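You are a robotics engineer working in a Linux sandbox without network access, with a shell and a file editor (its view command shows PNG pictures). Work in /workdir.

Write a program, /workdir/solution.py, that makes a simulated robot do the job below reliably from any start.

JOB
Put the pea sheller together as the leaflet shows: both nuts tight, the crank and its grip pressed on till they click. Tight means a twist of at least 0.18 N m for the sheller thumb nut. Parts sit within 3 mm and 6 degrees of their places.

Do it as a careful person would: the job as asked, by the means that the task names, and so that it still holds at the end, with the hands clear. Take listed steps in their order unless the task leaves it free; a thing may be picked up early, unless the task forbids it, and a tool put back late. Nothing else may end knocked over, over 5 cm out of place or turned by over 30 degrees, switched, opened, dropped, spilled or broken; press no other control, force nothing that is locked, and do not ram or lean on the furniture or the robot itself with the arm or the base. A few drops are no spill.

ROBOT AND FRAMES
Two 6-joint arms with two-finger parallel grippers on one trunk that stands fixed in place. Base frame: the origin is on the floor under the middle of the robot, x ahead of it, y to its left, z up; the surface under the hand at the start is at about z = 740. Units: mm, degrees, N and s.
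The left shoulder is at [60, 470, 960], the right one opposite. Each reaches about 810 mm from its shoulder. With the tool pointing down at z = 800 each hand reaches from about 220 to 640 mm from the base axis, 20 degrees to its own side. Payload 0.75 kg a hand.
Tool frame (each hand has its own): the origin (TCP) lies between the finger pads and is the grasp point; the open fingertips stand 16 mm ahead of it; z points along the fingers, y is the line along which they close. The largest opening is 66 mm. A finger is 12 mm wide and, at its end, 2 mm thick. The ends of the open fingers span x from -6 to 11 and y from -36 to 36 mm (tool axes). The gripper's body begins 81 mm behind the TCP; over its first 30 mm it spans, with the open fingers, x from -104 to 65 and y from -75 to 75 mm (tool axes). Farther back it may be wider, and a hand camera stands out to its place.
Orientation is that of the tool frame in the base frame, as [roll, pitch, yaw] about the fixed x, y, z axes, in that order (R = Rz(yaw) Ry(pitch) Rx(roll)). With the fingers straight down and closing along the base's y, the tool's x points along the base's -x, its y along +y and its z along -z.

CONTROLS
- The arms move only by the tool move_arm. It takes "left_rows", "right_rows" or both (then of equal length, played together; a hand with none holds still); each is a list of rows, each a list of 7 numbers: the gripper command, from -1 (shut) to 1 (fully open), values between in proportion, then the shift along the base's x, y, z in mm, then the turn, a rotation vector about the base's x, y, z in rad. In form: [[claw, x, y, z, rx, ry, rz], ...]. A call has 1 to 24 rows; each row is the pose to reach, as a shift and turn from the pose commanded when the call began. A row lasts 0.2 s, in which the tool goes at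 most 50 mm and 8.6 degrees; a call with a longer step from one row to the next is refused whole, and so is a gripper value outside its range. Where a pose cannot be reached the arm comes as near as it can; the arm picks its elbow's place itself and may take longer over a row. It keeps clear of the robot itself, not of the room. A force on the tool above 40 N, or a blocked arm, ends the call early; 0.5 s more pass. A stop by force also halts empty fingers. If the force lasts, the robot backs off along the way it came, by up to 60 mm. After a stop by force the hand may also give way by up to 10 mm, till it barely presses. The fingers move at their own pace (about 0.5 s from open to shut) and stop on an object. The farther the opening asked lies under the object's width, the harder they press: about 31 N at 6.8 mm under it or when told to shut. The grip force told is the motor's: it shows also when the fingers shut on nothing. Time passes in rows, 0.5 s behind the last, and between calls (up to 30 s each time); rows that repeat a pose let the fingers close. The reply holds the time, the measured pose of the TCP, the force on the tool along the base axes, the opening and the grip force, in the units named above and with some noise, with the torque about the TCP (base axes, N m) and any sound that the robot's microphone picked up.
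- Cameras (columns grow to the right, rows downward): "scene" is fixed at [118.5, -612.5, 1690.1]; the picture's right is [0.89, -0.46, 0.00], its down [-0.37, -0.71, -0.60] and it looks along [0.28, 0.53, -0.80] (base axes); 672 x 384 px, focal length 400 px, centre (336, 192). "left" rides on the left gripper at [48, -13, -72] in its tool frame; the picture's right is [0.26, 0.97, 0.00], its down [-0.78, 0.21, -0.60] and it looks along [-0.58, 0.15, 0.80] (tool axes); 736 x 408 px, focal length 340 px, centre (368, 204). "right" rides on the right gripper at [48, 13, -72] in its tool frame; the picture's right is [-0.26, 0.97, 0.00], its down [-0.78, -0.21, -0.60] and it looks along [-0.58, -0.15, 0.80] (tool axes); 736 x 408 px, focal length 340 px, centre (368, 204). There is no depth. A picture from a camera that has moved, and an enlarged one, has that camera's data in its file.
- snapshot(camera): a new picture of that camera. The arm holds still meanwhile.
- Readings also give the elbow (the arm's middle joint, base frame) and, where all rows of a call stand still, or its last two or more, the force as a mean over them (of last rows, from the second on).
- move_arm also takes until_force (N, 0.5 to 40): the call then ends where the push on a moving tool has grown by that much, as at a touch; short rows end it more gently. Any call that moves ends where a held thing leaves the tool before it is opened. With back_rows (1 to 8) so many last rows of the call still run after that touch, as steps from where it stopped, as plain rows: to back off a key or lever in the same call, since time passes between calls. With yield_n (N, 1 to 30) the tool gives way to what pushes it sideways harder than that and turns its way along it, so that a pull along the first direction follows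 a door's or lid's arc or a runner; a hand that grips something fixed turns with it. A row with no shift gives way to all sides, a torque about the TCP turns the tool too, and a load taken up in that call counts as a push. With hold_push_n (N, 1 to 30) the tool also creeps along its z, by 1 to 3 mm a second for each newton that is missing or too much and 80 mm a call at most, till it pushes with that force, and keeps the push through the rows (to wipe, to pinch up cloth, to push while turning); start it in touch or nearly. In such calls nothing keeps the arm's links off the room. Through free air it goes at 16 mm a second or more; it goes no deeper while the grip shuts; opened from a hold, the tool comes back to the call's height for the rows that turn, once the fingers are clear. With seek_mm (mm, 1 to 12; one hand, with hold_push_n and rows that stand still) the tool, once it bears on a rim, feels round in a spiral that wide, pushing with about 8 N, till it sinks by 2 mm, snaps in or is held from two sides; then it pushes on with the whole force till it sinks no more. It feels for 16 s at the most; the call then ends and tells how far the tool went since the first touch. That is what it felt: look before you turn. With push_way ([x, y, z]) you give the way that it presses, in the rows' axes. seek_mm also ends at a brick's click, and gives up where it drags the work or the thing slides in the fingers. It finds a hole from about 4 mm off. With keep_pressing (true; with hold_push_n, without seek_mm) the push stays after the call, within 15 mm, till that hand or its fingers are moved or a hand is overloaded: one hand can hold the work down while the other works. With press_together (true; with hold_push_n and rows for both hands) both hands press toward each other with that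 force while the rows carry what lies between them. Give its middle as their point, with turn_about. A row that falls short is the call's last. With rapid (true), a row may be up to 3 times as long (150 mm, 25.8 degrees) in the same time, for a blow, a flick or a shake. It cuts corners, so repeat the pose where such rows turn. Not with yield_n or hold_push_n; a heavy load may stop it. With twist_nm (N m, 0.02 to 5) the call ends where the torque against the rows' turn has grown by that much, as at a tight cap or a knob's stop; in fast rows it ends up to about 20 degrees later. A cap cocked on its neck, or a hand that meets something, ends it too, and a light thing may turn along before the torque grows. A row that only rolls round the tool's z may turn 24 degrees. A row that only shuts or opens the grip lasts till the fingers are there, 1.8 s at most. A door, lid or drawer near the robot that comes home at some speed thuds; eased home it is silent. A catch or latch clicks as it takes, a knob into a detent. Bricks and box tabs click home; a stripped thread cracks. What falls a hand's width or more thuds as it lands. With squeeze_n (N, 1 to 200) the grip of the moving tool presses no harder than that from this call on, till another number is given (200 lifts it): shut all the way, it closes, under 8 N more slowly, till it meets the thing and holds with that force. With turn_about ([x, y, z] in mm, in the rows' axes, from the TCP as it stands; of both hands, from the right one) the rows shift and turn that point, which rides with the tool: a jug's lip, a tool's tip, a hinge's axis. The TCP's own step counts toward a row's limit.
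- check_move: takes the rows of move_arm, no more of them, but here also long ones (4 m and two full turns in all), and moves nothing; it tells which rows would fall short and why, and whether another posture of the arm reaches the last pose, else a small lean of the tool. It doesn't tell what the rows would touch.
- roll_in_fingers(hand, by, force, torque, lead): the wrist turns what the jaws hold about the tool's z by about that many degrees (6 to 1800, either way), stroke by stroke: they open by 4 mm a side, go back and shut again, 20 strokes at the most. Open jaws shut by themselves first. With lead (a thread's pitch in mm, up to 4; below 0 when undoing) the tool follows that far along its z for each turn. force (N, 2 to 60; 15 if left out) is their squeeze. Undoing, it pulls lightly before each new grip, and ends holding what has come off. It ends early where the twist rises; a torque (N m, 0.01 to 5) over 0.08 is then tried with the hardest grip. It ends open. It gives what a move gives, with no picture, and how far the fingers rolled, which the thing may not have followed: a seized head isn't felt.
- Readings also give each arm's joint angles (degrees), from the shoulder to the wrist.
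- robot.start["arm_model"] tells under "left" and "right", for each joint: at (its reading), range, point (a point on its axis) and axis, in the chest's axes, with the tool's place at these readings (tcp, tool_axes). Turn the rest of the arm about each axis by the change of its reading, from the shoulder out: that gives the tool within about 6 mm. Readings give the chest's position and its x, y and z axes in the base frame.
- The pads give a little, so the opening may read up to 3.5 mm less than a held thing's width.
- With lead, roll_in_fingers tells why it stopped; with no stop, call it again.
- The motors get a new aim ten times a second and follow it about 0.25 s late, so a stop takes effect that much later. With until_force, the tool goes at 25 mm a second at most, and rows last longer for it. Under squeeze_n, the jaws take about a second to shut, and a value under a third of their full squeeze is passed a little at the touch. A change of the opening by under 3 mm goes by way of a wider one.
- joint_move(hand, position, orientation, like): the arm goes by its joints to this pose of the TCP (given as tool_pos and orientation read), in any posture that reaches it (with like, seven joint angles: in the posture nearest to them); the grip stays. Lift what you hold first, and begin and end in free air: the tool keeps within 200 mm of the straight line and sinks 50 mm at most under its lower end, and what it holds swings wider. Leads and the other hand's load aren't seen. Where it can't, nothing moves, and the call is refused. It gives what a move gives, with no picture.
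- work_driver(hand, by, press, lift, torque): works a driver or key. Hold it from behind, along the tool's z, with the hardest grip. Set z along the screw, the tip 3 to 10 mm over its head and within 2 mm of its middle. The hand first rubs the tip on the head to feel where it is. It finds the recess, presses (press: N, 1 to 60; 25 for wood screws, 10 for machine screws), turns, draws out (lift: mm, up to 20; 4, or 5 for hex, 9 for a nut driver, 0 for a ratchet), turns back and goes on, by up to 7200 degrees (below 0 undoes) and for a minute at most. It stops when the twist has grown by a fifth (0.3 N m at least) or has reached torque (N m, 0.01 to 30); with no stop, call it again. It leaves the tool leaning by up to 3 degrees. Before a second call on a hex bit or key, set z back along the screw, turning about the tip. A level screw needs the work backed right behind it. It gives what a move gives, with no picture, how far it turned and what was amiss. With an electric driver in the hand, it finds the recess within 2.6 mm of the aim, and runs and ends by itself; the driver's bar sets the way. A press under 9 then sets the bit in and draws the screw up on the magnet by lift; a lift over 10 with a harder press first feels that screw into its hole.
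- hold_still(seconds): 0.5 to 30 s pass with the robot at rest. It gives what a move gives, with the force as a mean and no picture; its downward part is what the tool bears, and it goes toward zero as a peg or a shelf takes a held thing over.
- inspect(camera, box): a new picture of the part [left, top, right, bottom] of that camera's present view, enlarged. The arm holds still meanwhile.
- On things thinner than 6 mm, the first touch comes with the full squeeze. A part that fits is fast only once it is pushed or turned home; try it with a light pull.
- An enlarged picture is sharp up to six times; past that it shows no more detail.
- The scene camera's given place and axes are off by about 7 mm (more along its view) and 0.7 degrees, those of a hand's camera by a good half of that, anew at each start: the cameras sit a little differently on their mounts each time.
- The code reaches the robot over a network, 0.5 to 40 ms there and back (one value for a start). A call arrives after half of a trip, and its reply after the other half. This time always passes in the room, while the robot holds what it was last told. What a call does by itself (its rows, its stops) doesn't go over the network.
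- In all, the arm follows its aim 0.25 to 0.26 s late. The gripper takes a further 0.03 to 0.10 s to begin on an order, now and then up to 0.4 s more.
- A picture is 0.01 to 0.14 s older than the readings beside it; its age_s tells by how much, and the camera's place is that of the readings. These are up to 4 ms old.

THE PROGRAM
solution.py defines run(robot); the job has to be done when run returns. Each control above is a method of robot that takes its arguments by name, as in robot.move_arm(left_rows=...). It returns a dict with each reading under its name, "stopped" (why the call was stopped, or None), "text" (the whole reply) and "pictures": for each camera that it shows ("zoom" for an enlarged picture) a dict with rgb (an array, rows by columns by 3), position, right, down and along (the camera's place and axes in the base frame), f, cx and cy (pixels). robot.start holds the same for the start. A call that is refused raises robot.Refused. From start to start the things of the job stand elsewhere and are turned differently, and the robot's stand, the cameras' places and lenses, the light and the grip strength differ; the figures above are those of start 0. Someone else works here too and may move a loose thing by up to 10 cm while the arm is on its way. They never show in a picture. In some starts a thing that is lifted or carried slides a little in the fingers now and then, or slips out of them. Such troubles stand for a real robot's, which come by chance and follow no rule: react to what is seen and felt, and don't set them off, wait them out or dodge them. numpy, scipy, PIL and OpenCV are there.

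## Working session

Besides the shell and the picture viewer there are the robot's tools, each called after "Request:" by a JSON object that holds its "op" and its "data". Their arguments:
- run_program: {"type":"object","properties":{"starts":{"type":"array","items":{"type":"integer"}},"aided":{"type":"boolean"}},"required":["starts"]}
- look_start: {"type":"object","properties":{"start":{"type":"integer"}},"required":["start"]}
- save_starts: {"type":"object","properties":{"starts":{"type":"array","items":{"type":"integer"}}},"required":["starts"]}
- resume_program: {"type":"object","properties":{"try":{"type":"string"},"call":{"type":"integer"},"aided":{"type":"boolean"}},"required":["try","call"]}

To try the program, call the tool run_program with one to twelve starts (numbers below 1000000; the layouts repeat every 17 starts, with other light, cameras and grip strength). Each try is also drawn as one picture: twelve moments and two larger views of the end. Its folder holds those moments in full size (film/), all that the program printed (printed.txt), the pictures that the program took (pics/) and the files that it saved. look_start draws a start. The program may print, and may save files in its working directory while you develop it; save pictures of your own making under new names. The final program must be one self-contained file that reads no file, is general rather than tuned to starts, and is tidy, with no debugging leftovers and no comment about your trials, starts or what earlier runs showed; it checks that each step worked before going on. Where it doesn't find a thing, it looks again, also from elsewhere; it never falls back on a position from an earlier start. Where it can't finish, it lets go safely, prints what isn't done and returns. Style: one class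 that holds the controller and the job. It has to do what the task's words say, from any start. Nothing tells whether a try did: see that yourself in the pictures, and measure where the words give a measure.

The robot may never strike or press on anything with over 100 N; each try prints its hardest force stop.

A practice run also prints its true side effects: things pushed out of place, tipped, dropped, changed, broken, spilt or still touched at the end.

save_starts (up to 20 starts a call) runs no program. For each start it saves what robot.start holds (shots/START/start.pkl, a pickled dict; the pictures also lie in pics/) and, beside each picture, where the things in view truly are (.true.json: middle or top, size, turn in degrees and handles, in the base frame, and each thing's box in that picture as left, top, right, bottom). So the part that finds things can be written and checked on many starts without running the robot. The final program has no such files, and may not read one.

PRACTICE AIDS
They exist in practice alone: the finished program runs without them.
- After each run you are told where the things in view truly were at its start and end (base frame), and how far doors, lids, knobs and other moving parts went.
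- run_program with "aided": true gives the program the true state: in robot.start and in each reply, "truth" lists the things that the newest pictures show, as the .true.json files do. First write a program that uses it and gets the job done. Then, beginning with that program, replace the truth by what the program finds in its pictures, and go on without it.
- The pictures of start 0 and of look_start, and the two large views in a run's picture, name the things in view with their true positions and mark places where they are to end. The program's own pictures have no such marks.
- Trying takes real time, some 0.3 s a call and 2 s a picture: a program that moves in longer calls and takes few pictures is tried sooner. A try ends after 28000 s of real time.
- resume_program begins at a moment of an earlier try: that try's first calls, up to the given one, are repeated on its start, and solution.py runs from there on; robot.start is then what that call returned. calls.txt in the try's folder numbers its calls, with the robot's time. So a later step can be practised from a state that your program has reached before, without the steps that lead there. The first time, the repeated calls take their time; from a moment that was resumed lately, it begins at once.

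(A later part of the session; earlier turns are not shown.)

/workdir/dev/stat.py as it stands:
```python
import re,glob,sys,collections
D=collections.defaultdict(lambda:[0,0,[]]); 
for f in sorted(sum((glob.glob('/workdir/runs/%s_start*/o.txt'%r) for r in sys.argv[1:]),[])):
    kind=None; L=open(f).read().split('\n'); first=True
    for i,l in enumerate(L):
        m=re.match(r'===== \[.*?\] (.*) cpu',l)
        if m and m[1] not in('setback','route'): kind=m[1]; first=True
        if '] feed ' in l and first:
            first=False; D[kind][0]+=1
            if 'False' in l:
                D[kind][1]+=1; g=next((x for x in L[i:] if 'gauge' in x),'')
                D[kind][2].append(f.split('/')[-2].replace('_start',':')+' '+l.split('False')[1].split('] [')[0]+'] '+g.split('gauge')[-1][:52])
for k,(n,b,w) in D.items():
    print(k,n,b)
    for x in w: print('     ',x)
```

Request:
{"op": "run_program", "data": {"starts": [42,43,44,45,47,48,49,50,51,52,53,63]}}

```text
start 42: the program ran to its end; ended at 1303 s after 971 calls; force stops 0; side effects: none; picture: runs/030_start42/film.png
truly, at the start (base frame, mm): sheller frame middle [445.0, -29.0, 822.0], turned -89.0 degrees; bronze bearing fork middle [348.0, 84.0, 764.0], turned -158.0 degrees; black pressure block middle [736.0, 279.0, 752.0], turned -151.0 degrees; roller spring middle [596.0, 120.0, 747.0], turned 4.0 degrees; tin pod guide middle [519.0, -521.0, 754.0], turned -9.0 degrees; bronze bearing fork middle [586.0, 443.0, 750.0], turned 61.0 degrees; black pressure block middle [494.0, 123.0, 757.0], turned -22.0 degrees; tin pod guide middle [523.0, -147.0, 754.0], turned 179.0 degrees; white pea catcher middle [358.0, -255.0, 764.0], turned 176.0 degrees; yellow hull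 catcher middle [463.0, -247.0, 764.0], turned -90.0 degrees; green drive roller middle [615.0, 278.0, 766.0], turned -179.0 degrees; cream top roller middle [550.0, 290.0, 766.0], turned -169.0 degrees; blue bridge plate middle [376.0, -415.0, 761.0], turned -86.0 degrees; sheller thumb nut middle [469.0, 285.0, 757.0], turned -46.0 degrees; sheller thumb nut middle [668.0, 90.0, 748.0], turned 5.0 degrees; sheller crank middle [367.0, -168.0, 760.0], turned 57.0 degrees
truly, at the end (base frame, mm): sheller frame middle [376.0, 2.0, 822.0], turned -90.0 degrees; tin pod guide middle [417.0, 2.0, 824.0], turned -90.0 degrees; tin pod guide middle [334.0, 3.0, 824.0], turned 89.0 degrees; white pea catcher middle [312.0, 4.0, 767.0], turned -90.0 degrees; yellow hull catcher middle [440.0, 2.0, 767.0], turned -90.0 degrees; blue bridge plate middle [376.0, 1.0, 893.0], turned -91.0 degrees; sheller thumb nut middle [396.0, 64.0, 897.0], turned -178.0 degrees; sheller thumb nut middle [668.0, 90.0, 748.0], turned 5.0 degrees; sheller crank middle [367.0, -168.0, 760.0], turned 57.0 degrees; black crank grip middle [437.0, -444.0, 769.0], turned -160.0 degrees; sheller guide board middle [495.0, -322.0, 759.0], turned -90.0 degrees; sheller roller board middle [498.0, 271.0, 759.0], turned -90.0 degrees
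setback: the bearing fork has moved
setback: the fingers didn't close on the pressure block as they should
setback: no grasp reaches the thumb nut
setback: no grasp reaches the thumb nut
setback: no grasp reaches the thumb nut
setback: no grasp reaches the thumb nut
setback: no grasp reaches the thumb nut
setback: no grasp reaches the thumb nut
setback: no grasp reaches the thumb nut
setback: no grasp reaches the thumb nut
setback: no grasp reaches the thumb nut
setback: no grasp reaches the thumb nut
setback: no grasp reaches the thumb nut
setback: no grasp reaches the thumb nut
setback: no grasp reaches the thumb nut
setback: no grasp reaches the thumb nut
stopped: the thumb nut couldn't be fitted
not done: thumb nut, crank, crank grip

start 43: the program ran to its end; ended at 1739 s after 1271 calls; force stops 0; side effects: none; picture: runs/030_start43/film.png
truly, at the start (base frame, mm): sheller frame middle [530.0, 25.0, 822.0], turned -87.0 degrees; bronze bearing fork middle [447.0, 321.0, 773.0], turned 24.0 degrees; black pressure block middle [345.0, 186.0, 761.0], turned 143.0 degrees; roller spring middle [698.0, 379.0, 749.0], turned 114.0 degrees; tin pod guide middle [501.0, -104.0, 754.0], turned -2.0 degrees; bronze bearing fork middle [664.0, 141.0, 764.0], turned 17.0 degrees; black pressure block middle [387.0, 42.0, 752.0], turned -63.0 degrees; roller spring middle [506.0, 341.0, 758.0], turned -62.0 degrees; tin pod guide middle [615.0, -230.0, 763.0], turned -90.0 degrees; white pea catcher middle [533.0, -322.0, 764.0], turned -130.0 degrees; yellow hull catcher middle [468.0, -205.0, 764.0], turned -90.0 degrees; green drive roller middle [615.0, 328.0, 766.0], turned 177.0 degrees; cream top roller middle [550.0, 340.0,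 766.0], turned 123.0 degrees; blue bridge plate middle [470.0, -459.0, 757.0], turned -147.0 degrees; sheller thumb nut middle [357.0, 314.0, 757.0], turned -117.0 degrees; sheller thumb nut middle [309.0, 359.0, 748.0], turned -88.0 degrees
truly, at the end (base frame, mm): sheller frame middle [382.0, 15.0, 822.0], turned -90.0 degrees; tin pod guide middle [340.0, 14.0, 824.0], turned -90.0 degrees; bronze bearing fork middle [382.0, -47.0, 824.0], turned 90.0 degrees; tin pod guide middle [424.0, 14.0, 824.0], turned -90.0 degrees; white pea catcher middle [318.0, 15.0, 767.0], turned -90.0 degrees; yellow hull catcher middle [447.0, 14.0, 767.0], turned 90.0 degrees; green drive roller middle [383.0, 4.0, 813.0], turned 0.0 degrees; cream top roller middle [382.0, 16.0, 843.0], turned 0.0 degrees; blue bridge plate middle [383.0, 14.0, 893.0], turned -90.0 degrees; sheller thumb nut middle [402.0, 77.0, 897.0], turned -40.0 degrees; sheller thumb nut middle [402.0, -47.0, 897.0], turned -99.0 degrees; sheller crank middle [385.0, -80.0, 788.0], turned 0.0 degrees; black crank grip middle [387.0, -94.0, 761.0], turned -180.0 degrees; sheller roller board middle [497.0, 320.0, 759.0], turned -90.0 degrees; sheller guide board middle [500.0, -280.0, 759.0], turned -90.0 degrees
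setback: the crank has moved
setback: the crank isn't where it was
setback: no grasp reaches the bearing fork
setback: no grasp reaches the bearing fork
setback: no grasp reaches the bearing fork
setback: no grasp reaches the bearing fork
setback: no grasp reaches the bearing fork
setback: no grasp reaches the bearing fork
setback: the crank grip didn't click
The pea sheller is put together.

start 44: the program ran to its end; ended at 1530 s after 1141 calls; force stops 0; side effects: none; picture: runs/030_start44/film.png
truly, at the start (base frame, mm): sheller frame middle [439.0, 90.0, 822.0], turned 109.0 degrees; bronze bearing fork middle [739.0, 394.0, 764.0], turned -157.0 degrees; black pressure block middle [340.0, 536.0, 750.0], turned 148.0 degrees; roller spring middle [508.0, 226.0, 749.0], turned -99.0 degrees; tin pod guide middle [545.0, -180.0, 763.0], turned -90.0 degrees; bronze bearing fork middle [368.0, 439.0, 773.0], turned -160.0 degrees; black pressure block middle [454.0, 289.0, 761.0], turned 115.0 degrees; roller spring middle [605.0, 188.0, 749.0], turned 58.0 degrees; tin pod guide middle [615.0, -180.0, 763.0], turned -90.0 degrees; white pea catcher middle [331.0, -111.0, 762.0], turned 100.0 degrees; yellow hull catcher middle [468.0, -155.0, 764.0], turned -90.0 degrees; green drive roller middle [615.0, 391.0, 766.0], turned -170.0 degrees; cream top roller middle [550.0, 402.0, 766.0], turned -159.0 degrees; blue bridge plate middle [571.0, -421.0, 757.0], turned -131.0 degrees; sheller thumb nut middle [624.0, 138.0, 748.0], turned 167.0 degrees; sheller thumb nut middle [475.0, 395.0, 757.0], turned 32.0 degrees
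truly, at the end (base frame, mm): sheller frame middle [387.0, 89.0, 822.0], turned 97.0 degrees; tin pod guide middle [429.0, 94.0, 824.0], turned -83.0 degrees; tin pod guide middle [345.0, 84.0, 824.0], turned -83.0 degrees; white pea catcher middle [452.0, 95.0, 767.0], turned 97.0 degrees; yellow hull catcher middle [324.0, 81.0, 767.0], turned 97.0 degrees; blue bridge plate middle [385.0, 89.0, 893.0], turned 97.0 degrees; sheller thumb nut middle [375.0, 25.0, 897.0], turned 71.0 degrees; sheller thumb nut middle [359.0, 148.0, 897.0], turned 174.0 degrees; sheller crank middle [376.0, 183.0, 788.0], turned 6.0 degrees; black crank grip middle [375.0, 197.0, 761.0], turned -173.0 degrees; sheller roller board middle [499.0, 382.0, 759.0], turned -89.0 degrees; sheller guide board middle [500.0, -230.0, 759.0], turned -90.0 degrees
setback: as it is held, the yellow hull catcher can't be set down there
setback: no grasp reaches the yellow hull catcher
The pea sheller is put together.

start 45: the program ran to its end; ended at 1448 s after 1081 calls; force stops 0; side effects: none; picture: runs/030_start45/film.png
truly, at the start (base frame, mm): sheller frame middle [535.0, 25.0, 822.0], turned -90.0 degrees; bronze bearing fork middle [431.0, 202.0, 773.0], turned 63.0 degrees; black pressure block middle [326.0, 214.0, 757.0], turned 111.0 degrees; roller spring middle [361.0, 108.0, 749.0], turned -167.0 degrees; tin pod guide middle [620.0, -212.0, 763.0], turned 109.0 degrees; bronze bearing fork middle [373.0, 363.0, 773.0], turned 53.0 degrees; black pressure block middle [446.0, 480.0, 752.0], turned -52.0 degrees; roller spring middle [509.0, -88.0, 749.0], turned -58.0 degrees; tin pod guide middle [347.0, -350.0, 763.0], turned 91.0 degrees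; white pea catcher middle [382.0, -205.0, 764.0], turned -90.0 degrees; yellow hull catcher middle [363.0, -61.0, 755.0], turned -124.0 degrees; green drive roller middle [615.0, 328.0, 766.0], turned 163.0 degrees; cream top roller middle [550.0, 340.0, 766.0], turned 177.0 degrees; blue bridge plate middle [562.0, -371.0, 761.0], turned 0.0 degrees; sheller thumb nut middle [522.0, 234.0, 757.0], turned 3.0 degrees; sheller thumb nut middle [559.0, 142.0, 748.0], turned 61.0 degrees
truly, at the end (base frame, mm): sheller frame middle [376.0, 93.0, 822.0], turned -91.0 degrees; tin pod guide middle [335.0, 94.0, 824.0], turned 89.0 degrees; bronze bearing fork middle [376.0, 32.0, 824.0], turned 89.0 degrees; black pressure block middle [376.0, 32.0, 861.0], turned 89.0 degrees; tin pod guide middle [419.0, 93.0, 824.0], turned -91.0 degrees; white pea catcher middle [313.0, 95.0, 767.0], turned 89.0 degrees; yellow hull catcher middle [441.0, 92.0, 767.0], turned 89.0 degrees; green drive roller middle [376.0, 82.0, 813.0], turned 179.0 degrees; cream top roller middle [376.0, 94.0, 843.0], turned 179.0 degrees; blue bridge plate middle [378.0, 94.0, 893.0], turned -91.0 degrees; sheller thumb nut middle [397.0, 155.0, 897.0], turned -106.0 degrees; sheller thumb nut middle [395.0, 31.0, 897.0], turned 124.0 degrees; sheller crank middle [377.0, -2.0, 788.0], turned 0.0 degrees; black crank grip middle [378.0, -16.0, 761.0], turned -1.0 degrees; sheller roller board middle [499.0, 320.0, 759.0], turned -90.0 degrees; sheller guide board middle [500.0, -280.0, 759.0], turned -90.0 degrees
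setback: the white pea catcher has moved
setback: the white pea catcher isn't where it was
setback: the pod guide has moved
The pea sheller is put together.

start 47: the program ran to its end; ended at 1354 s after 1043 calls; force stops 0; side effects: none; picture: runs/030_start47/film.png
truly, at the start (base frame, mm): sheller frame middle [552.0, 16.0, 822.0], turned -96.0 degrees; bronze bearing fork middle [402.0, 485.0, 750.0], turned -36.0 degrees; black pressure block middle [325.0, 358.0, 756.0], turned 157.0 degrees; roller spring middle [333.0, 49.0, 749.0], turned 153.0 degrees; tin pod guide middle [545.0, -230.0, 763.0], turned -90.0 degrees; bronze bearing fork middle [594.0, 159.0, 764.0], turned 94.0 degrees; black pressure block middle [431.0, 138.0, 752.0], turned -19.0 degrees; roller spring middle [585.0, 208.0, 758.0], turned -122.0 degrees; tin pod guide middle [615.0, -230.0, 763.0], turned -90.0 degrees; white pea catcher middle [329.0, -172.0, 762.0], turned -99.0 degrees; yellow hull catcher middle [435.0, -142.0, 764.0], turned 51.0 degrees; green drive roller middle [615.0, 328.0, 766.0], turned 174.0 degrees; cream top roller middle [550.0, 340.0, 766.0], turned -174.0 degrees; blue bridge plate middle [562.0, -371.0, 761.0], turned 0.0 degrees; sheller thumb nut middle [430.0, 233.0, 757.0], turned -43.0 degrees; sheller thumb nut middle [457.0, 330.0, 757.0], turned 133.0 degrees
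truly, at the end (base frame, mm): sheller frame middle [382.0, 14.0, 822.0], turned -89.0 degrees; bronze bearing fork middle [384.0, -48.0, 824.0], turned 90.0 degrees; tin pod guide middle [341.0, 13.0, 824.0], turned 91.0 degrees; bronze bearing fork middle [382.0, 77.0, 824.0], turned 91.0 degrees; black pressure block middle [382.0, 76.0, 861.0], turned -89.0 degrees; tin pod guide middle [425.0, 14.0, 824.0], turned -90.0 degrees; white pea catcher middle [319.0, 14.0, 767.0], turned -89.0 degrees; yellow hull catcher middle [447.0, 14.0, 767.0], turned -89.0 degrees; green drive roller middle [383.0, 3.0, 813.0], turned 1.0 degrees; cream top roller middle [383.0, 15.0, 843.0], turned 0.0 degrees; blue bridge plate middle [384.0, 13.0, 893.0], turned -90.0 degrees; sheller thumb nut middle [402.0, 76.0, 897.0], turned 7.0 degrees; sheller thumb nut middle [403.0, -48.0, 897.0], turned 120.0 degrees; sheller crank middle [384.0, -81.0, 788.0], turned 1.0 degrees; black crank grip middle [385.0, -95.0, 761.0], turned 1.0 degrees; sheller roller board middle [497.0, 321.0, 759.0], turned -90.0 degrees
setback: the yellow hull catcher has moved
setback: the yellow hull catcher isn't where it was
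The pea sheller is put together.

start 48: the program ran to its end; ended at 1564 s after 1154 calls; force stops 0; side effects: none; picture: runs/030_start48/film.png
truly, at the start (base frame, mm): sheller frame middle [512.0, 165.0, 822.0], turned 149.0 degrees; bronze bearing fork middle [408.0, 629.0, 764.0], turned 135.0 degrees; black pressure block middle [315.0, 348.0, 752.0], turned 103.0 degrees; roller spring middle [465.0, 317.0, 747.0], turned -171.0 degrees; tin pod guide middle [545.0, -80.0, 763.0], turned -90.0 degrees; bronze bearing fork middle [340.0, 213.0, 764.0], turned 121.0 degrees; black pressure block middle [470.0, 443.0, 761.0], turned -82.0 degrees; tin pod guide middle [615.0, -80.0, 763.0], turned -90.0 degrees; white pea catcher middle [362.0, -57.0, 764.0], turned -42.0 degrees; yellow hull catcher middle [468.0, -55.0, 764.0], turned -90.0 degrees; green drive roller middle [615.0, 478.0, 766.0], turned 178.0 degrees; cream top roller middle [550.0, 490.0, 766.0], turned -169.0 degrees; blue bridge plate middle [529.0, -286.0, 759.0], turned -66.0 degrees; sheller thumb nut middle [330.0, 562.0, 752.0], turned 64.0 degrees; sheller thumb nut middle [343.0, 430.0, 757.0], turned -2.0 degrees; sheller crank middle [363.0, -313.0, 754.0], turned 168.0 degrees
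truly, at the end (base frame, mm): sheller frame middle [387.0, 91.0, 822.0], turned 96.0 degrees; black pressure block middle [393.0, 28.0, 861.0], turned -84.0 degrees; tin pod guide middle [429.0, 95.0, 824.0], turned -84.0 degrees; bronze bearing fork middle [394.0, 28.0, 824.0], turned 96.0 degrees; tin pod guide middle [346.0, 87.0, 824.0], turned -84.0 degrees; white pea catcher middle [452.0, 96.0, 767.0], turned 96.0 degrees; yellow hull catcher middle [323.0, 85.0, 767.0], turned -84.0 degrees; green drive roller middle [387.0, 101.0, 813.0], turned -174.0 degrees; blue bridge plate middle [385.0, 90.0, 893.0], turned 96.0 degrees; sheller thumb nut middle [361.0, 150.0, 897.0], turned 101.0 degrees; sheller thumb nut middle [374.0, 27.0, 897.0], turned -158.0 degrees; sheller crank middle [379.0, 185.0, 788.0], turned 5.0 degrees; black crank grip middle [379.0, 199.0, 761.0], turned -175.0 degrees; sheller roller board middle [498.0, 470.0, 759.0], turned -90.0 degrees
setback: the arm was stopped: stopped in row 9 (right hand): the held thing left the tool; the commanded pose is now the measured one
setback: the arm was stopped: stopped in row 20 (left hand): the held thing left the tool; the commanded pose is now the measured one
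The pea sheller is put together.

start 49: the program ran to its end; ended at 1638 s after 1216 calls; force stops 0; side effects: none; picture: runs/030_start49/film.png
truly, at the start (base frame, mm): sheller frame middle [368.0, 166.0, 822.0], turned -87.0 degrees; bronze bearing fork middle [265.0, 502.0, 764.0], turned 178.0 degrees; black pressure block middle [406.0, 412.0, 761.0], turned -5.0 degrees; roller spring middle [382.0, 519.0, 758.0], turned -119.0 degrees; tin pod guide middle [567.0, 119.0, 754.0], turned 126.0 degrees; bronze bearing fork middle [578.0, 600.0, 764.0], turned -149.0 degrees; black pressure block middle [291.0, 639.0, 752.0], turned -7.0 degrees; tin pod guide middle [565.0, -130.0, 763.0], turned -90.0 degrees; white pea catcher middle [319.0, 4.0, 755.0], turned -9.0 degrees; yellow hull catcher middle [418.0, -105.0, 764.0], turned -90.0 degrees; green drive roller middle [565.0, 428.0, 766.0], turned 172.0 degrees; cream top roller middle [500.0, 440.0, 766.0], turned 128.0 degrees; blue bridge plate middle [466.0, -369.0, 757.0], turned -118.0 degrees; sheller thumb nut middle [268.0, 443.0, 748.0], turned -40.0 degrees; sheller thumb nut middle [478.0, 312.0, 757.0], turned 60.0 degrees; sheller crank middle [267.0, -263.0, 754.0], turned 75.0 degrees
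truly, at the end (base frame, mm): sheller frame middle [368.0, 167.0, 822.0], turned -87.0 degrees; bronze bearing fork middle [365.0, 229.0, 824.0], turned -87.0 degrees; black pressure block middle [365.0, 229.0, 861.0], turned -87.0 degrees; tin pod guide middle [327.0, 164.0, 824.0], turned 93.0 degrees; bronze bearing fork middle [372.0, 105.0, 824.0], turned 93.0 degrees; black pressure block middle [371.0, 105.0, 861.0], turned -87.0 degrees; tin pod guide middle [410.0, 169.0, 824.0], turned -87.0 degrees; white pea catcher middle [305.0, 162.0, 767.0], turned -87.0 degrees; yellow hull catcher middle [433.0, 169.0, 767.0], turned -87.0 degrees; green drive roller middle [368.0, 156.0, 813.0], turned 3.0 degrees; cream top roller middle [369.0, 168.0, 843.0], turned 3.0 degrees; blue bridge plate middle [370.0, 166.0, 893.0], turned -87.0 degrees; sheller thumb nut middle [391.0, 106.0, 897.0], turned 17.0 degrees; sheller thumb nut middle [385.0, 230.0, 897.0], turned 20.0 degrees; sheller crank middle [375.0, 72.0, 788.0], turned 3.0 degrees; black crank grip middle [378.0, 58.0, 761.0], turned 3.0 degrees
setback: as it is held, the yellow hull catcher can't be set down there
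setback: the yellow hull catcher won't go into its seat
setback: the pod guide has moved
setback: the pod guide has moved
setback: the fingers met something on the way to the bridge
setback: the bridge won't go into its seat
The pea sheller is put together.

start 50: the program ran to its end; ended at 1216 s after 931 calls; force stops 0; side effects: none; picture: runs/030_start50/film.png
truly, at the start (base frame, mm): sheller frame middle [501.0, -26.0, 822.0], turned -93.0 degrees; bronze bearing fork middle [304.0, 264.0, 773.0], turned -1.0 degrees; black pressure block middle [303.0, 441.0, 752.0], turned 138.0 degrees; roller spring middle [382.0, 350.0, 758.0], turned -180.0 degrees; tin pod guide middle [569.0, -472.0, 763.0], turned -75.0 degrees; bronze bearing fork middle [482.0, 157.0, 773.0], turned 92.0 degrees; black pressure block middle [414.0, 313.0, 761.0], turned 88.0 degrees; roller spring middle [424.0, 101.0, 749.0], turned -174.0 degrees; tin pod guide middle [565.0, -280.0, 763.0], turned -90.0 degrees; white pea catcher middle [307.0, -40.0, 755.0], turned -112.0 degrees; yellow hull catcher middle [457.0, -415.0, 764.0], turned -31.0 degrees; green drive roller middle [565.0, 278.0, 766.0], turned 163.0 degrees; cream top roller middle [500.0, 290.0, 766.0], turned 121.0 degrees; blue bridge plate middle [528.0, -155.0, 752.0], turned -2.0 degrees; sheller thumb nut middle [656.0, 273.0, 748.0], turned -147.0 degrees; sheller thumb nut middle [351.0, 98.0, 748.0], turned -139.0 degrees
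truly, at the end (base frame, mm): sheller frame middle [348.0, 38.0, 822.0], turned -91.0 degrees; bronze bearing fork middle [347.0, -23.0, 824.0], turned 89.0 degrees; tin pod guide middle [389.0, 37.0, 824.0], turned -91.0 degrees; bronze bearing fork middle [349.0, 101.0, 824.0], turned 89.0 degrees; black pressure block middle [349.0, 101.0, 861.0], turned 89.0 degrees; tin pod guide middle [305.0, 39.0, 824.0], turned -91.0 degrees; white pea catcher middle [283.0, 39.0, 767.0], turned 89.0 degrees; yellow hull catcher middle [411.0, 37.0, 767.0], turned -91.0 degrees; green drive roller middle [348.0, 27.0, 813.0], turned -1.0 degrees; cream top roller middle [348.0, 40.0, 843.0], turned 179.0 degrees; blue bridge plate middle [348.0, 37.0, 893.0], turned -91.0 degrees; sheller thumb nut middle [367.0, -24.0, 897.0], turned 77.0 degrees; sheller thumb nut middle [369.0, 100.0, 897.0], turned 135.0 degrees; sheller crank middle [348.0, -57.0, 788.0], turned 0.0 degrees; black crank grip middle [348.0, -71.0, 761.0], turned 179.0 degrees; sheller guide board middle [450.0, -330.0, 759.0], turned -90.0 degrees
setback: the arm was stopped: stopped in row 8 (right hand): the held thing left the tool; the commanded pose is now the measured one
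The pea sheller is put together.

start 51: the program ran to its end; ended at 2231 s after 1717 calls; force stops 0; side effects: none; picture: runs/030_start51/film.png
truly, at the start (base frame, mm): sheller frame middle [366.0, 42.0, 822.0], turned 86.0 degrees; bronze bearing fork middle [443.0, 428.0, 773.0], turned -78.0 degrees; black pressure block middle [278.0, 320.0, 757.0], turned 76.0 degrees; roller spring middle [336.0, 244.0, 758.0], turned 102.0 degrees; tin pod guide middle [513.0, -118.0, 754.0], turned 3.0 degrees; bronze bearing fork middle [374.0, 163.0, 764.0], turned -1.0 degrees; black pressure block middle [519.0, 229.0, 761.0], turned -68.0 degrees; roller spring middle [349.0, 510.0, 749.0], turned -177.0 degrees; tin pod guide middle [565.0, -230.0, 763.0], turned -90.0 degrees; white pea catcher middle [319.0, -194.0, 764.0], turned 77.0 degrees; yellow hull catcher middle [557.0, 61.0, 755.0], turned 71.0 degrees; green drive roller middle [565.0, 328.0, 766.0], turned -176.0 degrees; cream top roller middle [500.0, 340.0, 766.0], turned -167.0 degrees; blue bridge plate middle [475.0, -442.0, 759.0], turned 62.0 degrees; sheller thumb nut middle [494.0, 170.0, 753.0], turned -76.0 degrees; sheller thumb nut middle [469.0, 234.0, 757.0], turned -173.0 degrees
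truly, at the end (base frame, mm): sheller frame middle [350.0, 25.0, 822.0], turned 90.0 degrees; bronze bearing fork middle [350.0, 87.0, 824.0], turned 90.0 degrees; tin pod guide middle [392.0, 26.0, 824.0], turned -90.0 degrees; bronze bearing fork middle [351.0, -37.0, 824.0], turned 90.0 degrees; black pressure block middle [351.0, -37.0, 861.0], turned -90.0 degrees; tin pod guide middle [308.0, 26.0, 824.0], turned -90.0 degrees; white pea catcher middle [414.0, 26.0, 767.0], turned 90.0 degrees; yellow hull catcher middle [287.0, 24.0, 767.0], turned -90.0 degrees; green drive roller middle [351.0, 36.0, 813.0], turned -180.0 degrees; cream top roller middle [350.0, 25.0, 843.0], turned 0.0 degrees; blue bridge plate middle [349.0, 24.0, 893.0], turned 90.0 degrees; sheller thumb nut middle [330.0, 87.0, 897.0], turned -116.0 degrees; sheller thumb nut middle [330.0, -37.0, 897.0], turned 177.0 degrees; sheller crank middle [353.0, 120.0, 788.0], turned 0.0 degrees; black crank grip middle [342.0, 227.0, 769.0], turned -23.0 degrees; sheller roller board middle [448.0, 320.0, 759.0], turned -90.0 degrees
setback: the crank grip didn't click
setback: the crank grip didn't click
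setback: the crank grip didn't click
setback: the crank grip didn't click
setback: the crank grip didn't click
setback: the crank grip didn't click
setback: the crank grip didn't click
setback: the crank grip didn't click
setback: the crank grip didn't click
setback: the crank grip didn't click
setback: the crank grip didn't click
setback: the crank grip didn't click
setback: the crank grip didn't click
stopped: the crank grip couldn't be fitted
not done: crank grip

start 52: the program ran to its end; ended at 1108 s after 864 calls; force stops 0; side effects: none; picture: runs/030_start52/film.png
truly, at the start (base frame, mm): sheller frame middle [465.0, 138.0, 822.0], turned -75.0 degrees; bronze bearing fork middle [317.0, 511.0, 773.0], turned 15.0 degrees; black pressure block middle [495.0, 296.0, 761.0], turned 162.0 degrees; roller spring middle [287.0, 637.0, 749.0], turned -60.0 degrees; tin pod guide middle [495.0, -130.0, 763.0], turned -90.0 degrees; bronze bearing fork middle [275.0, 527.0, 764.0], turned 174.0 degrees; black pressure block middle [382.0, 330.0, 761.0], turned -171.0 degrees; roller spring middle [372.0, 399.0, 758.0], turned 140.0 degrees; tin pod guide middle [565.0, -130.0, 763.0], turned -90.0 degrees; white pea catcher middle [307.0, -169.0, 764.0], turned 80.0 degrees; yellow hull catcher middle [304.0, -62.0, 764.0], turned 172.0 degrees; green drive roller middle [565.0, 428.0, 766.0], turned -160.0 degrees; cream top roller middle [500.0, 440.0, 766.0], turned 129.0 degrees; blue bridge plate middle [480.0, -308.0, 761.0], turned 153.0 degrees; sheller thumb nut middle [447.0, 487.0, 757.0], turned -25.0 degrees; sheller thumb nut middle [689.0, 391.0, 748.0], turned -142.0 degrees
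truly, at the end (base frame, mm): sheller frame middle [358.0, 116.0, 822.0], turned -85.0 degrees; black pressure block middle [364.0, 55.0, 861.0], turned -85.0 degrees; tin pod guide middle [316.0, 113.0, 824.0], turned -85.0 degrees; bronze bearing fork middle [364.0, 54.0, 824.0], turned -85.0 degrees; tin pod guide middle [400.0, 120.0, 824.0], turned -85.0 degrees; white pea catcher middle [294.0, 111.0, 767.0], turned 95.0 degrees; yellow hull catcher middle [421.0, 121.0, 767.0], turned 95.0 degrees; green drive roller middle [359.0, 106.0, 813.0], turned 5.0 degrees; cream top roller middle [358.0, 117.0, 843.0], turned 5.0 degrees; blue bridge plate middle [359.0, 115.0, 893.0], turned -84.0 degrees; sheller thumb nut middle [372.0, 180.0, 897.0], turned 41.0 degrees; sheller thumb nut middle [383.0, 56.0, 897.0], turned 74.0 degrees; sheller crank middle [368.0, 22.0, 788.0], turned 5.0 degrees; black crank grip middle [371.0, 8.0, 761.0], turned -175.0 degrees; sheller roller board middle [447.0, 420.0, 759.0], turned -90.0 degrees; sheller guide board middle [450.0, -180.0, 759.0], turned -90.0 degrees
setback: the arm was stopped: stopped in row 15 (left hand): the held thing left the tool; the commanded pose is now the measured one
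The pea sheller is put together.

start 53: the program ran to its end; ended at 1581 s after 1203 calls; force stops 0; side effects: none; picture: runs/030_start53/film.png
truly, at the start (base frame, mm): sheller frame middle [554.0, 0.0, 822.0], turned -83.0 degrees; bronze bearing fork middle [392.0, 92.0, 764.0], turned 129.0 degrees; black pressure block middle [449.0, 418.0, 757.0], turned 129.0 degrees; roller spring middle [378.0, 420.0, 749.0], turned -97.0 degrees; tin pod guide middle [545.0, -280.0, 763.0], turned -90.0 degrees; bronze bearing fork middle [502.0, 423.0, 764.0], turned 65.0 degrees; black pressure block middle [344.0, 315.0, 761.0], turned -55.0 degrees; roller spring middle [353.0, -20.0, 749.0], turned -40.0 degrees; tin pod guide middle [616.0, -267.0, 763.0], turned -86.0 degrees; white pea catcher middle [343.0, -309.0, 764.0], turned -3.0 degrees; yellow hull catcher middle [468.0, -255.0, 764.0], turned -90.0 degrees; green drive roller middle [615.0, 278.0, 766.0], turned -174.0 degrees; cream top roller middle [550.0, 290.0, 766.0], turned -164.0 degrees; blue bridge plate middle [438.0, -482.0, 758.0], turned -178.0 degrees; sheller thumb nut middle [391.0, 178.0, 757.0], turned 119.0 degrees; sheller thumb nut middle [583.0, 394.0, 757.0], turned 169.0 degrees
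truly, at the end (base frame, mm): sheller frame middle [380.0, -2.0, 822.0], turned -90.0 degrees; tin pod guide middle [338.0, -2.0, 824.0], turned 90.0 degrees; tin pod guide middle [422.0, -3.0, 824.0], turned -90.0 degrees; white pea catcher middle [316.0, -2.0, 767.0], turned 90.0 degrees; yellow hull catcher middle [443.0, -1.0, 767.0], turned -90.0 degrees; green drive roller middle [380.0, -13.0, 813.0], turned -179.0 degrees; blue bridge plate middle [381.0, -3.0, 893.0], turned -90.0 degrees; sheller thumb nut middle [399.0, 60.0, 897.0], turned 162.0 degrees; sheller thumb nut middle [400.0, -64.0, 897.0], turned 99.0 degrees; sheller crank middle [382.0, -97.0, 788.0], turned 1.0 degrees; black crank grip middle [383.0, -111.0, 761.0], turned 1.0 degrees; sheller guide board middle [500.0, -330.0, 759.0], turned -90.0 degrees; sheller roller board middle [499.0, 270.0, 759.0], turned -90.0 degrees
setback: the spring has moved
setback: the spring isn't where it was
setback: the arm was stopped: stopped in row 8 (left hand): the held thing left the tool; the commanded pose is now the measured one
setback: the arm was stopped: stopped in row 8 (left hand): the held thing left the tool; the commanded pose is now the measured one
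setback: the pressure block isn't where it was
The pea sheller is put together.

start 63: the program ran to its end; ended at 1377 s after 1013 calls; force stops 0; side effects: none; picture: runs/030_start63/film.png
truly, at the start (base frame, mm): sheller frame middle [485.0, 25.0, 822.0], turned -90.0 degrees; bronze bearing fork middle [481.0, 239.0, 773.0], turned 118.0 degrees; black pressure block middle [289.0, 459.0, 758.0], turned -140.0 degrees; roller spring middle [351.0, 162.0, 747.0], turned 180.0 degrees; tin pod guide middle [360.0, -374.0, 763.0], turned -78.0 degrees; bronze bearing fork middle [322.0, 529.0, 764.0], turned 140.0 degrees; roller spring middle [282.0, 82.0, 749.0], turned -76.0 degrees; tin pod guide middle [564.0, -164.0, 763.0], turned -71.0 degrees; white pea catcher middle [327.0, -91.0, 755.0], turned -71.0 degrees; yellow hull catcher middle [312.0, -223.0, 764.0], turned 161.0 degrees; green drive roller middle [552.0, 336.0, 766.0], turned 150.0 degrees; cream top roller middle [486.0, 345.0, 766.0], turned 126.0 degrees; blue bridge plate middle [537.0, -369.0, 761.0], turned 113.0 degrees; sheller thumb nut middle [287.0, 200.0, 757.0], turned -157.0 degrees; sheller thumb nut middle [419.0, 201.0, 757.0], turned -90.0 degrees; sheller crank middle [442.0, -103.0, 754.0], turned -137.0 degrees
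truly, at the end (base frame, mm): sheller frame middle [341.0, 92.0, 822.0], turned -89.0 degrees; bronze bearing fork middle [340.0, 155.0, 824.0], turned -89.0 degrees; tin pod guide middle [383.0, 93.0, 824.0], turned 91.0 degrees; bronze bearing fork middle [342.0, 31.0, 824.0], turned -89.0 degrees; black pressure block middle [342.0, 31.0, 861.0], turned -89.0 degrees; tin pod guide middle [299.0, 92.0, 824.0], turned -89.0 degrees; white pea catcher middle [276.0, 90.0, 767.0], turned -89.0 degrees; yellow hull catcher middle [406.0, 93.0, 767.0], turned 91.0 degrees; green drive roller middle [342.0, 82.0, 813.0], turned 1.0 degrees; cream top roller middle [341.0, 94.0, 843.0], turned 1.0 degrees; blue bridge plate middle [342.0, 92.0, 893.0], turned -89.0 degrees; sheller thumb nut middle [362.0, 31.0, 897.0], turned 179.0 degrees; sheller thumb nut middle [360.0, 155.0, 897.0], turned -113.0 degrees; sheller crank middle [344.0, -2.0, 788.0], turned 2.0 degrees; black crank grip middle [344.0, -17.0, 761.0], turned -179.0 degrees; sheller roller board middle [435.0, 322.0, 759.0], turned -87.0 degrees
setback: the crank grip has moved
The pea sheller is put together.
```

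```bash
cd /workdir; python3 dev/stat.py 030 | cut -c1-130; grep -v "   sight" runs/030_start51/o.txt | sed -n '/=====.*] crank cpu/,$p' | cut -c1-200 | head -75
```

```text
white pea catcher 12 0
yellow hull catcher 12 3
      030:44  [ 0.9 -0.7  3.6]  0.43 395 d [ 0.  -0.5 -0.   0.1  0.  -0.2] w 1.7 v 
      030:45  [4.7 1.5 5.6]  0.68 428 d [-0.   0.8  0.1  0.1 -0.  -0. ] w 1.7 v 
      030:49  [1.5 1.8 3. ]  0.64 450 d [-0.   0.1  0.1  0.  -0.1 -0.1] w 1.7 v 
bearing fork 24 1
      030:53  [ 0.1  1.3 61.3]  0.79 430 d [-0.5 -7.2  1.1  2.4 -0.5 -4.1] w 18.9 v
green roller 12 0
cream roller 12 0
pressure block 24 0
spring 24 0
pod guide 24 0
bridge 12 1
      030:49  [ 0.1 -0.2 23.4]  0.68 272 d [ 0.6 -0.1 -0.6 -0.9 -0.1  0.3] w 11.7 v
thumb nut 23 0
crank 11 3
      030:43  [15.5  3.  -2. ]  0.67 205 d [ 0.2  1.2  0.  -0.5 -0.  -0.5] w 22.0 v
      030:49  [17.3  4.8 -5.2]  0.64 364 d [-0.3 -1.5 -0.2  0.1 -0.  -0.1] w 22.1 v
      030:51  [15.6 -4.2 -1. ]  0.69 210 d [-0.5  1.3  0.4 -0.1  0.1 -0.2] w 22.3 v
crank grip 11 0
===== [911 1150s] crank cpu 200 wall 2424
[915 1160s] prepare crank right at [ 380.  -376.1  764.1] moved [ 0.1 -0.5  0.3] tilt 0.8 m 0.74 w 24 way [ 0.  0. -1.] spot [ 343.3 -187.2  749.5] v 271
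[924 1172s] pick width 21.8 fit 0.63 532.5 [-0.2 -0.6 -1. ] hold-nom [ 0.  -0.1  0.   0.2 -0.  -0.7]
[925 1172s] gauge 0.64 455 d [-0.6  0.9  0.2 -1.  -0.1  0.8] w 21.8 v 273
[928 1180s] gauge 0.63 453 d [ 0.7 -0.9 -0.1 -0.4 -0.1  0.6] w 21.8 v 274
[929 1182s]   settle True [ 1.1  0.  -1.1] [ 0.1 -0.1 -0.2] n 0
[937 1194s] prepare crank left at [ 361.  -204.2  763.9] moved [-0.4 -0.1  2.3] tilt 0.5 m 0.75 w 24 way [ 0.7  0.  -0.7] spot None v 275
[947 1211s] pick width 22.3 fit 0.62 368.25 [-0.2  1.8 -1. ] hold-nom [-0.  -0.8  0.  -0.2  0.   0.6]
[948 1211s] gauge 0.66 217 d [-0.  -0.9 -0.6 -1.8  0.1  2.9] w 22.3 v 277
[952 1222s] gauge 0.67 215 d [ 0.5  0.2 -0.2  0.  -0.   0.3] w 22.3 v 279
[956 1226s]   settle True [ 0.7 -0.3  0.4] [ 0.1 -0.   0.1] n 3
[961 1238s] feed False [15.6 -4.2 -1. ] [ 0.2 -0.4  0.5] calls 5
[966 1243s] withdraw calls 5
[968 1243s] gauge 0.69 210 d [-0.5  1.3  0.4 -0.1  0.1 -0.2] w 22.3 v 281
[971 1246s]   settle True [ 0.2  0.2 -0.2] [-0.  -0.4  0.1] n 2
[975 1250s] feed True [ 4.3 -1.1 -0.1] [-0.2 -0.1  0. ] calls 4
[976 1251s]    pressing [ 0.9 -1.  -1.4] [ 0.1 -0.2  0.2] F [2.9 2.6 0.6] w 22.3
[977 1252s]    pressing [-1.5 -0.9 -1. ] [ 0.2 -0.4  0.1] F [ 5.1  2.4 -2.5] w 22.3
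[978 1253s] !! move_arm ['heard: snap']
[978 1253s]    pressing [-2.5 -0.4 -1.8] [ 0.1 -0.3  0.1] F [13.2  5.2  4.9] w 22.3
[984 1257s] sight_crank 0.62 378.0 pin at [91.  -0.2 21. ] [ 0.2  0.2 -0.   0.1 -1.3 -1.2] v 283
[985 1257s] misfit crank 0.64 374 [ 0.3  0.8  0.2  0.5 -1.4 -1.2]  v 284
===== [985 1257s] crank grip cpu 219 wall 2609
[989 1266s] prepare crank grip right at [ 266.8 -387.5  760.5] moved [ 0.8  0.4 -0.2] tilt 0.4 m 0.85 w 19 way [-0.5  0.  -0.9] spot [478.6 -15.5 740.5] v 285
[998 1276s] pick width 18.9 fit 0.68 188.4 [ 0.4 -0.1 -0.1] hold-nom [-0.  -0.7 -0.  -0.3  0.  -0.4]
[999 1276s] gauge 0.78 130 d [ 0.2 -0.7  0.1 -0.2 -0.   0.2] w 18.9 v 287
[1001 1282s] gauge 0.64 131 d [ 0.  -0.2 -0.  -0.2 -0.  -0.1] w 18.9 v 288
[1003 1285s]   settle True [-0.   1.4 -1.4] [ 0.6 -0.3 -0. ] n 1
[1012 1299s] prepare crank grip left at [480.1 -13.8 760.5] moved [ 0.6 -0.2 -0.3] tilt 0.5 m 0.6 w 19 way [-0.7  0.  -0.7] spot None v 289
[1024 1311s] pick width 18.5 fit 0.7 292.2 [-0.   0.1 -0. ] hold-nom [-0.   0.6 -0.   0.5  0.   0.6]
[1025 1311s] gauge 0.7 208 d [ 0.   0.1  0.1  0.2  0.  -0. ] w 18.5 v 291
[1029 1321s] sight_crank 0.6 90.0 pin at [91.  26.3 28.2] [ 0.4  0.   0.   0.2 -1.1 -0.5] v 293
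[1030 1321s] gauge 0.64 209 d [-0.1 -0.4 -0.1 -0.  -0.  -0.1] w 18.4 v 294
[1031 1326s]   settle True [-0.1  0.1  0.1] [-0.   0.2  0.2] n 0
[1033 1328s] feed True [ 5.4 -0.3 -0.7] [ 0.1 -0.   0.1] calls 2
[1034 1329s]    pressing [-0.8 -1.3 -1.1] [0.1 0.  0.2] F [1.7 3.  1.5] w 18.4
[1035 1330s]    pressing [-2.9  0.  -1.1] [-0.1  0.3 -0.3] F [-1.  -1.3 -3. ] w 18.4
[1036 1331s]    pressing [-5.8  0.6 -0.4] [ 0.1  0.1 -0.1] F [ 1.9  1.1 -0.4] w 18.4
[1037 1332s]    pressing [-8.8 -0.9 -0. ] [0.  0.  0.2] F [2.1 3.4 1.5] w 18.4
[1038 1333s]    pressing [-11.6  -0.4  -0.6] [-0.  -0.  -0.1] F [3.3 3.3 2.5] w 18.4
[1039 1334s]    pressing [-14.8  -0.6  -1.1] [-0.  -0.  -0.1] F [2.6 3.2 2.3] w 18.4
[1040 1335s]    pressing [-15.6  -1.5  -0.8] [-0.1  0.3  0.1] F [ 6.9  5.9 -0.2] w 18.4
[1041 1336s]    pressing [-15.9  -1.7  -1. ] [-0.2  0.3  0.2] F [12.7  4.2  5.1] w 18.4
[1043 1338s]    pressing [-4.9 -2.2 -1.4] [0.2 0.7 0.3] F [-2.4 -3.6 -3.8] w 18.4
[1045 1339s]    pressing [ 3.5 -3.3 -2.1] [0.3 0.6 0.2] F [-2.9 -3.1 -3.7] w 18.4
[1046 1340s]    pressing [ 6.4 -4.  -2.7] [0.1 0.6 0.3] F [-2.4 -3.7 -4. ] w 18.4
[1047 1341s]    pressing [13.4 -3.6 -1.2] [0.4 0.7 0.2] F [-2.4 -3.6 -3. ] w 18.4
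[1048 1342s]    pressing [15.1 -4.3 -1.2] [0.3 0.7 0.3] F [-1.9 -2.7 -3.8] w 18.4
[1049 1343s]    pressing [23.1 -3.7 -2. ] [0.1 0.7 0.3] F [-3.2 -4.2 -3.6] w 18.4
[1050 1343s]    pressing [25.  -2.7 -1.3] [0.1 0.6 0.3] F [-2.  -4.4 -3.9] w 18.4
[1051 1344s]    pressing [32.6 -3.5 -1.4] [0.1 0.6 0.3] F [-2.4 -3.1 -5. ] w 18.4
[1052 1345s]    pressing [35.4 -2.4 -0.5] [0.5 0.9 0.4] F [-1.3 -2.4 -3.1] w 18.4
[1052 1345s] withdraw calls 9
[1052 1345s] SETBACK the crank grip didn't click v 294 ['install', 'fit_part', 'mount', 'press_home']
===== [1052 1345s] setback cpu 231 wall 2792
[1053 1345s] gauge 0.66 209 d [-0.1  0.1 -0.1  0.1 -0.  -0.1] w 18.4 v 295
[1054 1345s] gauge 0.67 209 d [ 0.1  0.   0.   0.  -0.  -0. ] w 18.4 v 296
[1057 1353s] gauge 0.7 208 d [-0.   0.3 -0.   0.1  0.   0. ] w 18.4 v 297
[1058 1354s]   settle True [ 0.6 -0.4 -0.9] [ 0.1  0.1 -0.1] n 0
[1068 1366s] prepare crank grip left at [365.4 165.3 760.5] moved [ 0.4  0.2 -0.5] tilt 0.4 m 0.75 w 19 way [-0.7  0.  -0.7] spot None v 299
[1075 1379s] pick width 17.7 fit 0.58 304.8 [ 0.2  0.7 -0.5] hold-nom [-0.   0.1 -0.  -0.5 -0.  -0. ]
[1076 1379s] gauge 0.56 185 d [-0.4 -0.2  0.6 -1.   0.1  0.1] w 17.7 v 301
[1080 1389s] sight_crank 0.21 72.0 pin at [91.  26.3 28.2] [  0.    0.  -26.8  -0.    0.   -0.4] v 303
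[1081 1389s] gauge 0.67 181 d [ 0.3  0.  -0.5 -0.3  0.1  0.5] w 17.7 v 304
[1082 1391s]   settle True [ 0.2  0.2 -0.4] [ 0.   0.1 -0.2] n 0
[1084 1393s] feed True [ 5.1  0.4 -0.7] [-0.1  0.3  0.1] calls 2
[1085 1394s]    pressing [-0.3 -0.3  0.4] [-0.  -0.1 -0. ] F [1.6 2.4 0.3] w 17.7
[1086 1395s]    pressing [-3.4 -0.3 -1.3] [0.1 0.  0.2] F [2.2 3.  2.3] w 17.7
[1087 1396s]    pressing [-6.1 -0.8 -0.3] [ 0.2 -0.1  0.1] F [ 1.8  0.7 -2. ] w 17.7
[1088 1398s]    pressing [-9.5 -0.4  0. ] [0.1 0.1 0.1] F [2.  3.2 2.1] w 17.7
[1089 1398s]    pressing [-11.6  -1.   -1.3] [-0.   0.1 -0.1] F [2.  2.6 2.6] w 17.7
[1090 1400s]    pressing [-14.4  -0.5  -0.2] [ 0.  -0.1  0.1] F [ 0.6  1.  -2.7] w 18.1
[1091 1401s]    pressing [-18.5  -1.7  -0.3] [ 0.4  0.2 -0.1] F [1.8 1.  2. ] w 18.1
[1092 1402s]    pressing [-20.3   0.1  -0.8] [-0.1  0.  -0.1] F [4.2 3.2 1.9] w 18.1
[1094 1404s]    pressing [-12.4  -0.1   0.1] [-0.3  0.1  0.4] F [-2.4 -3.4 -5. ] w 18.1
```

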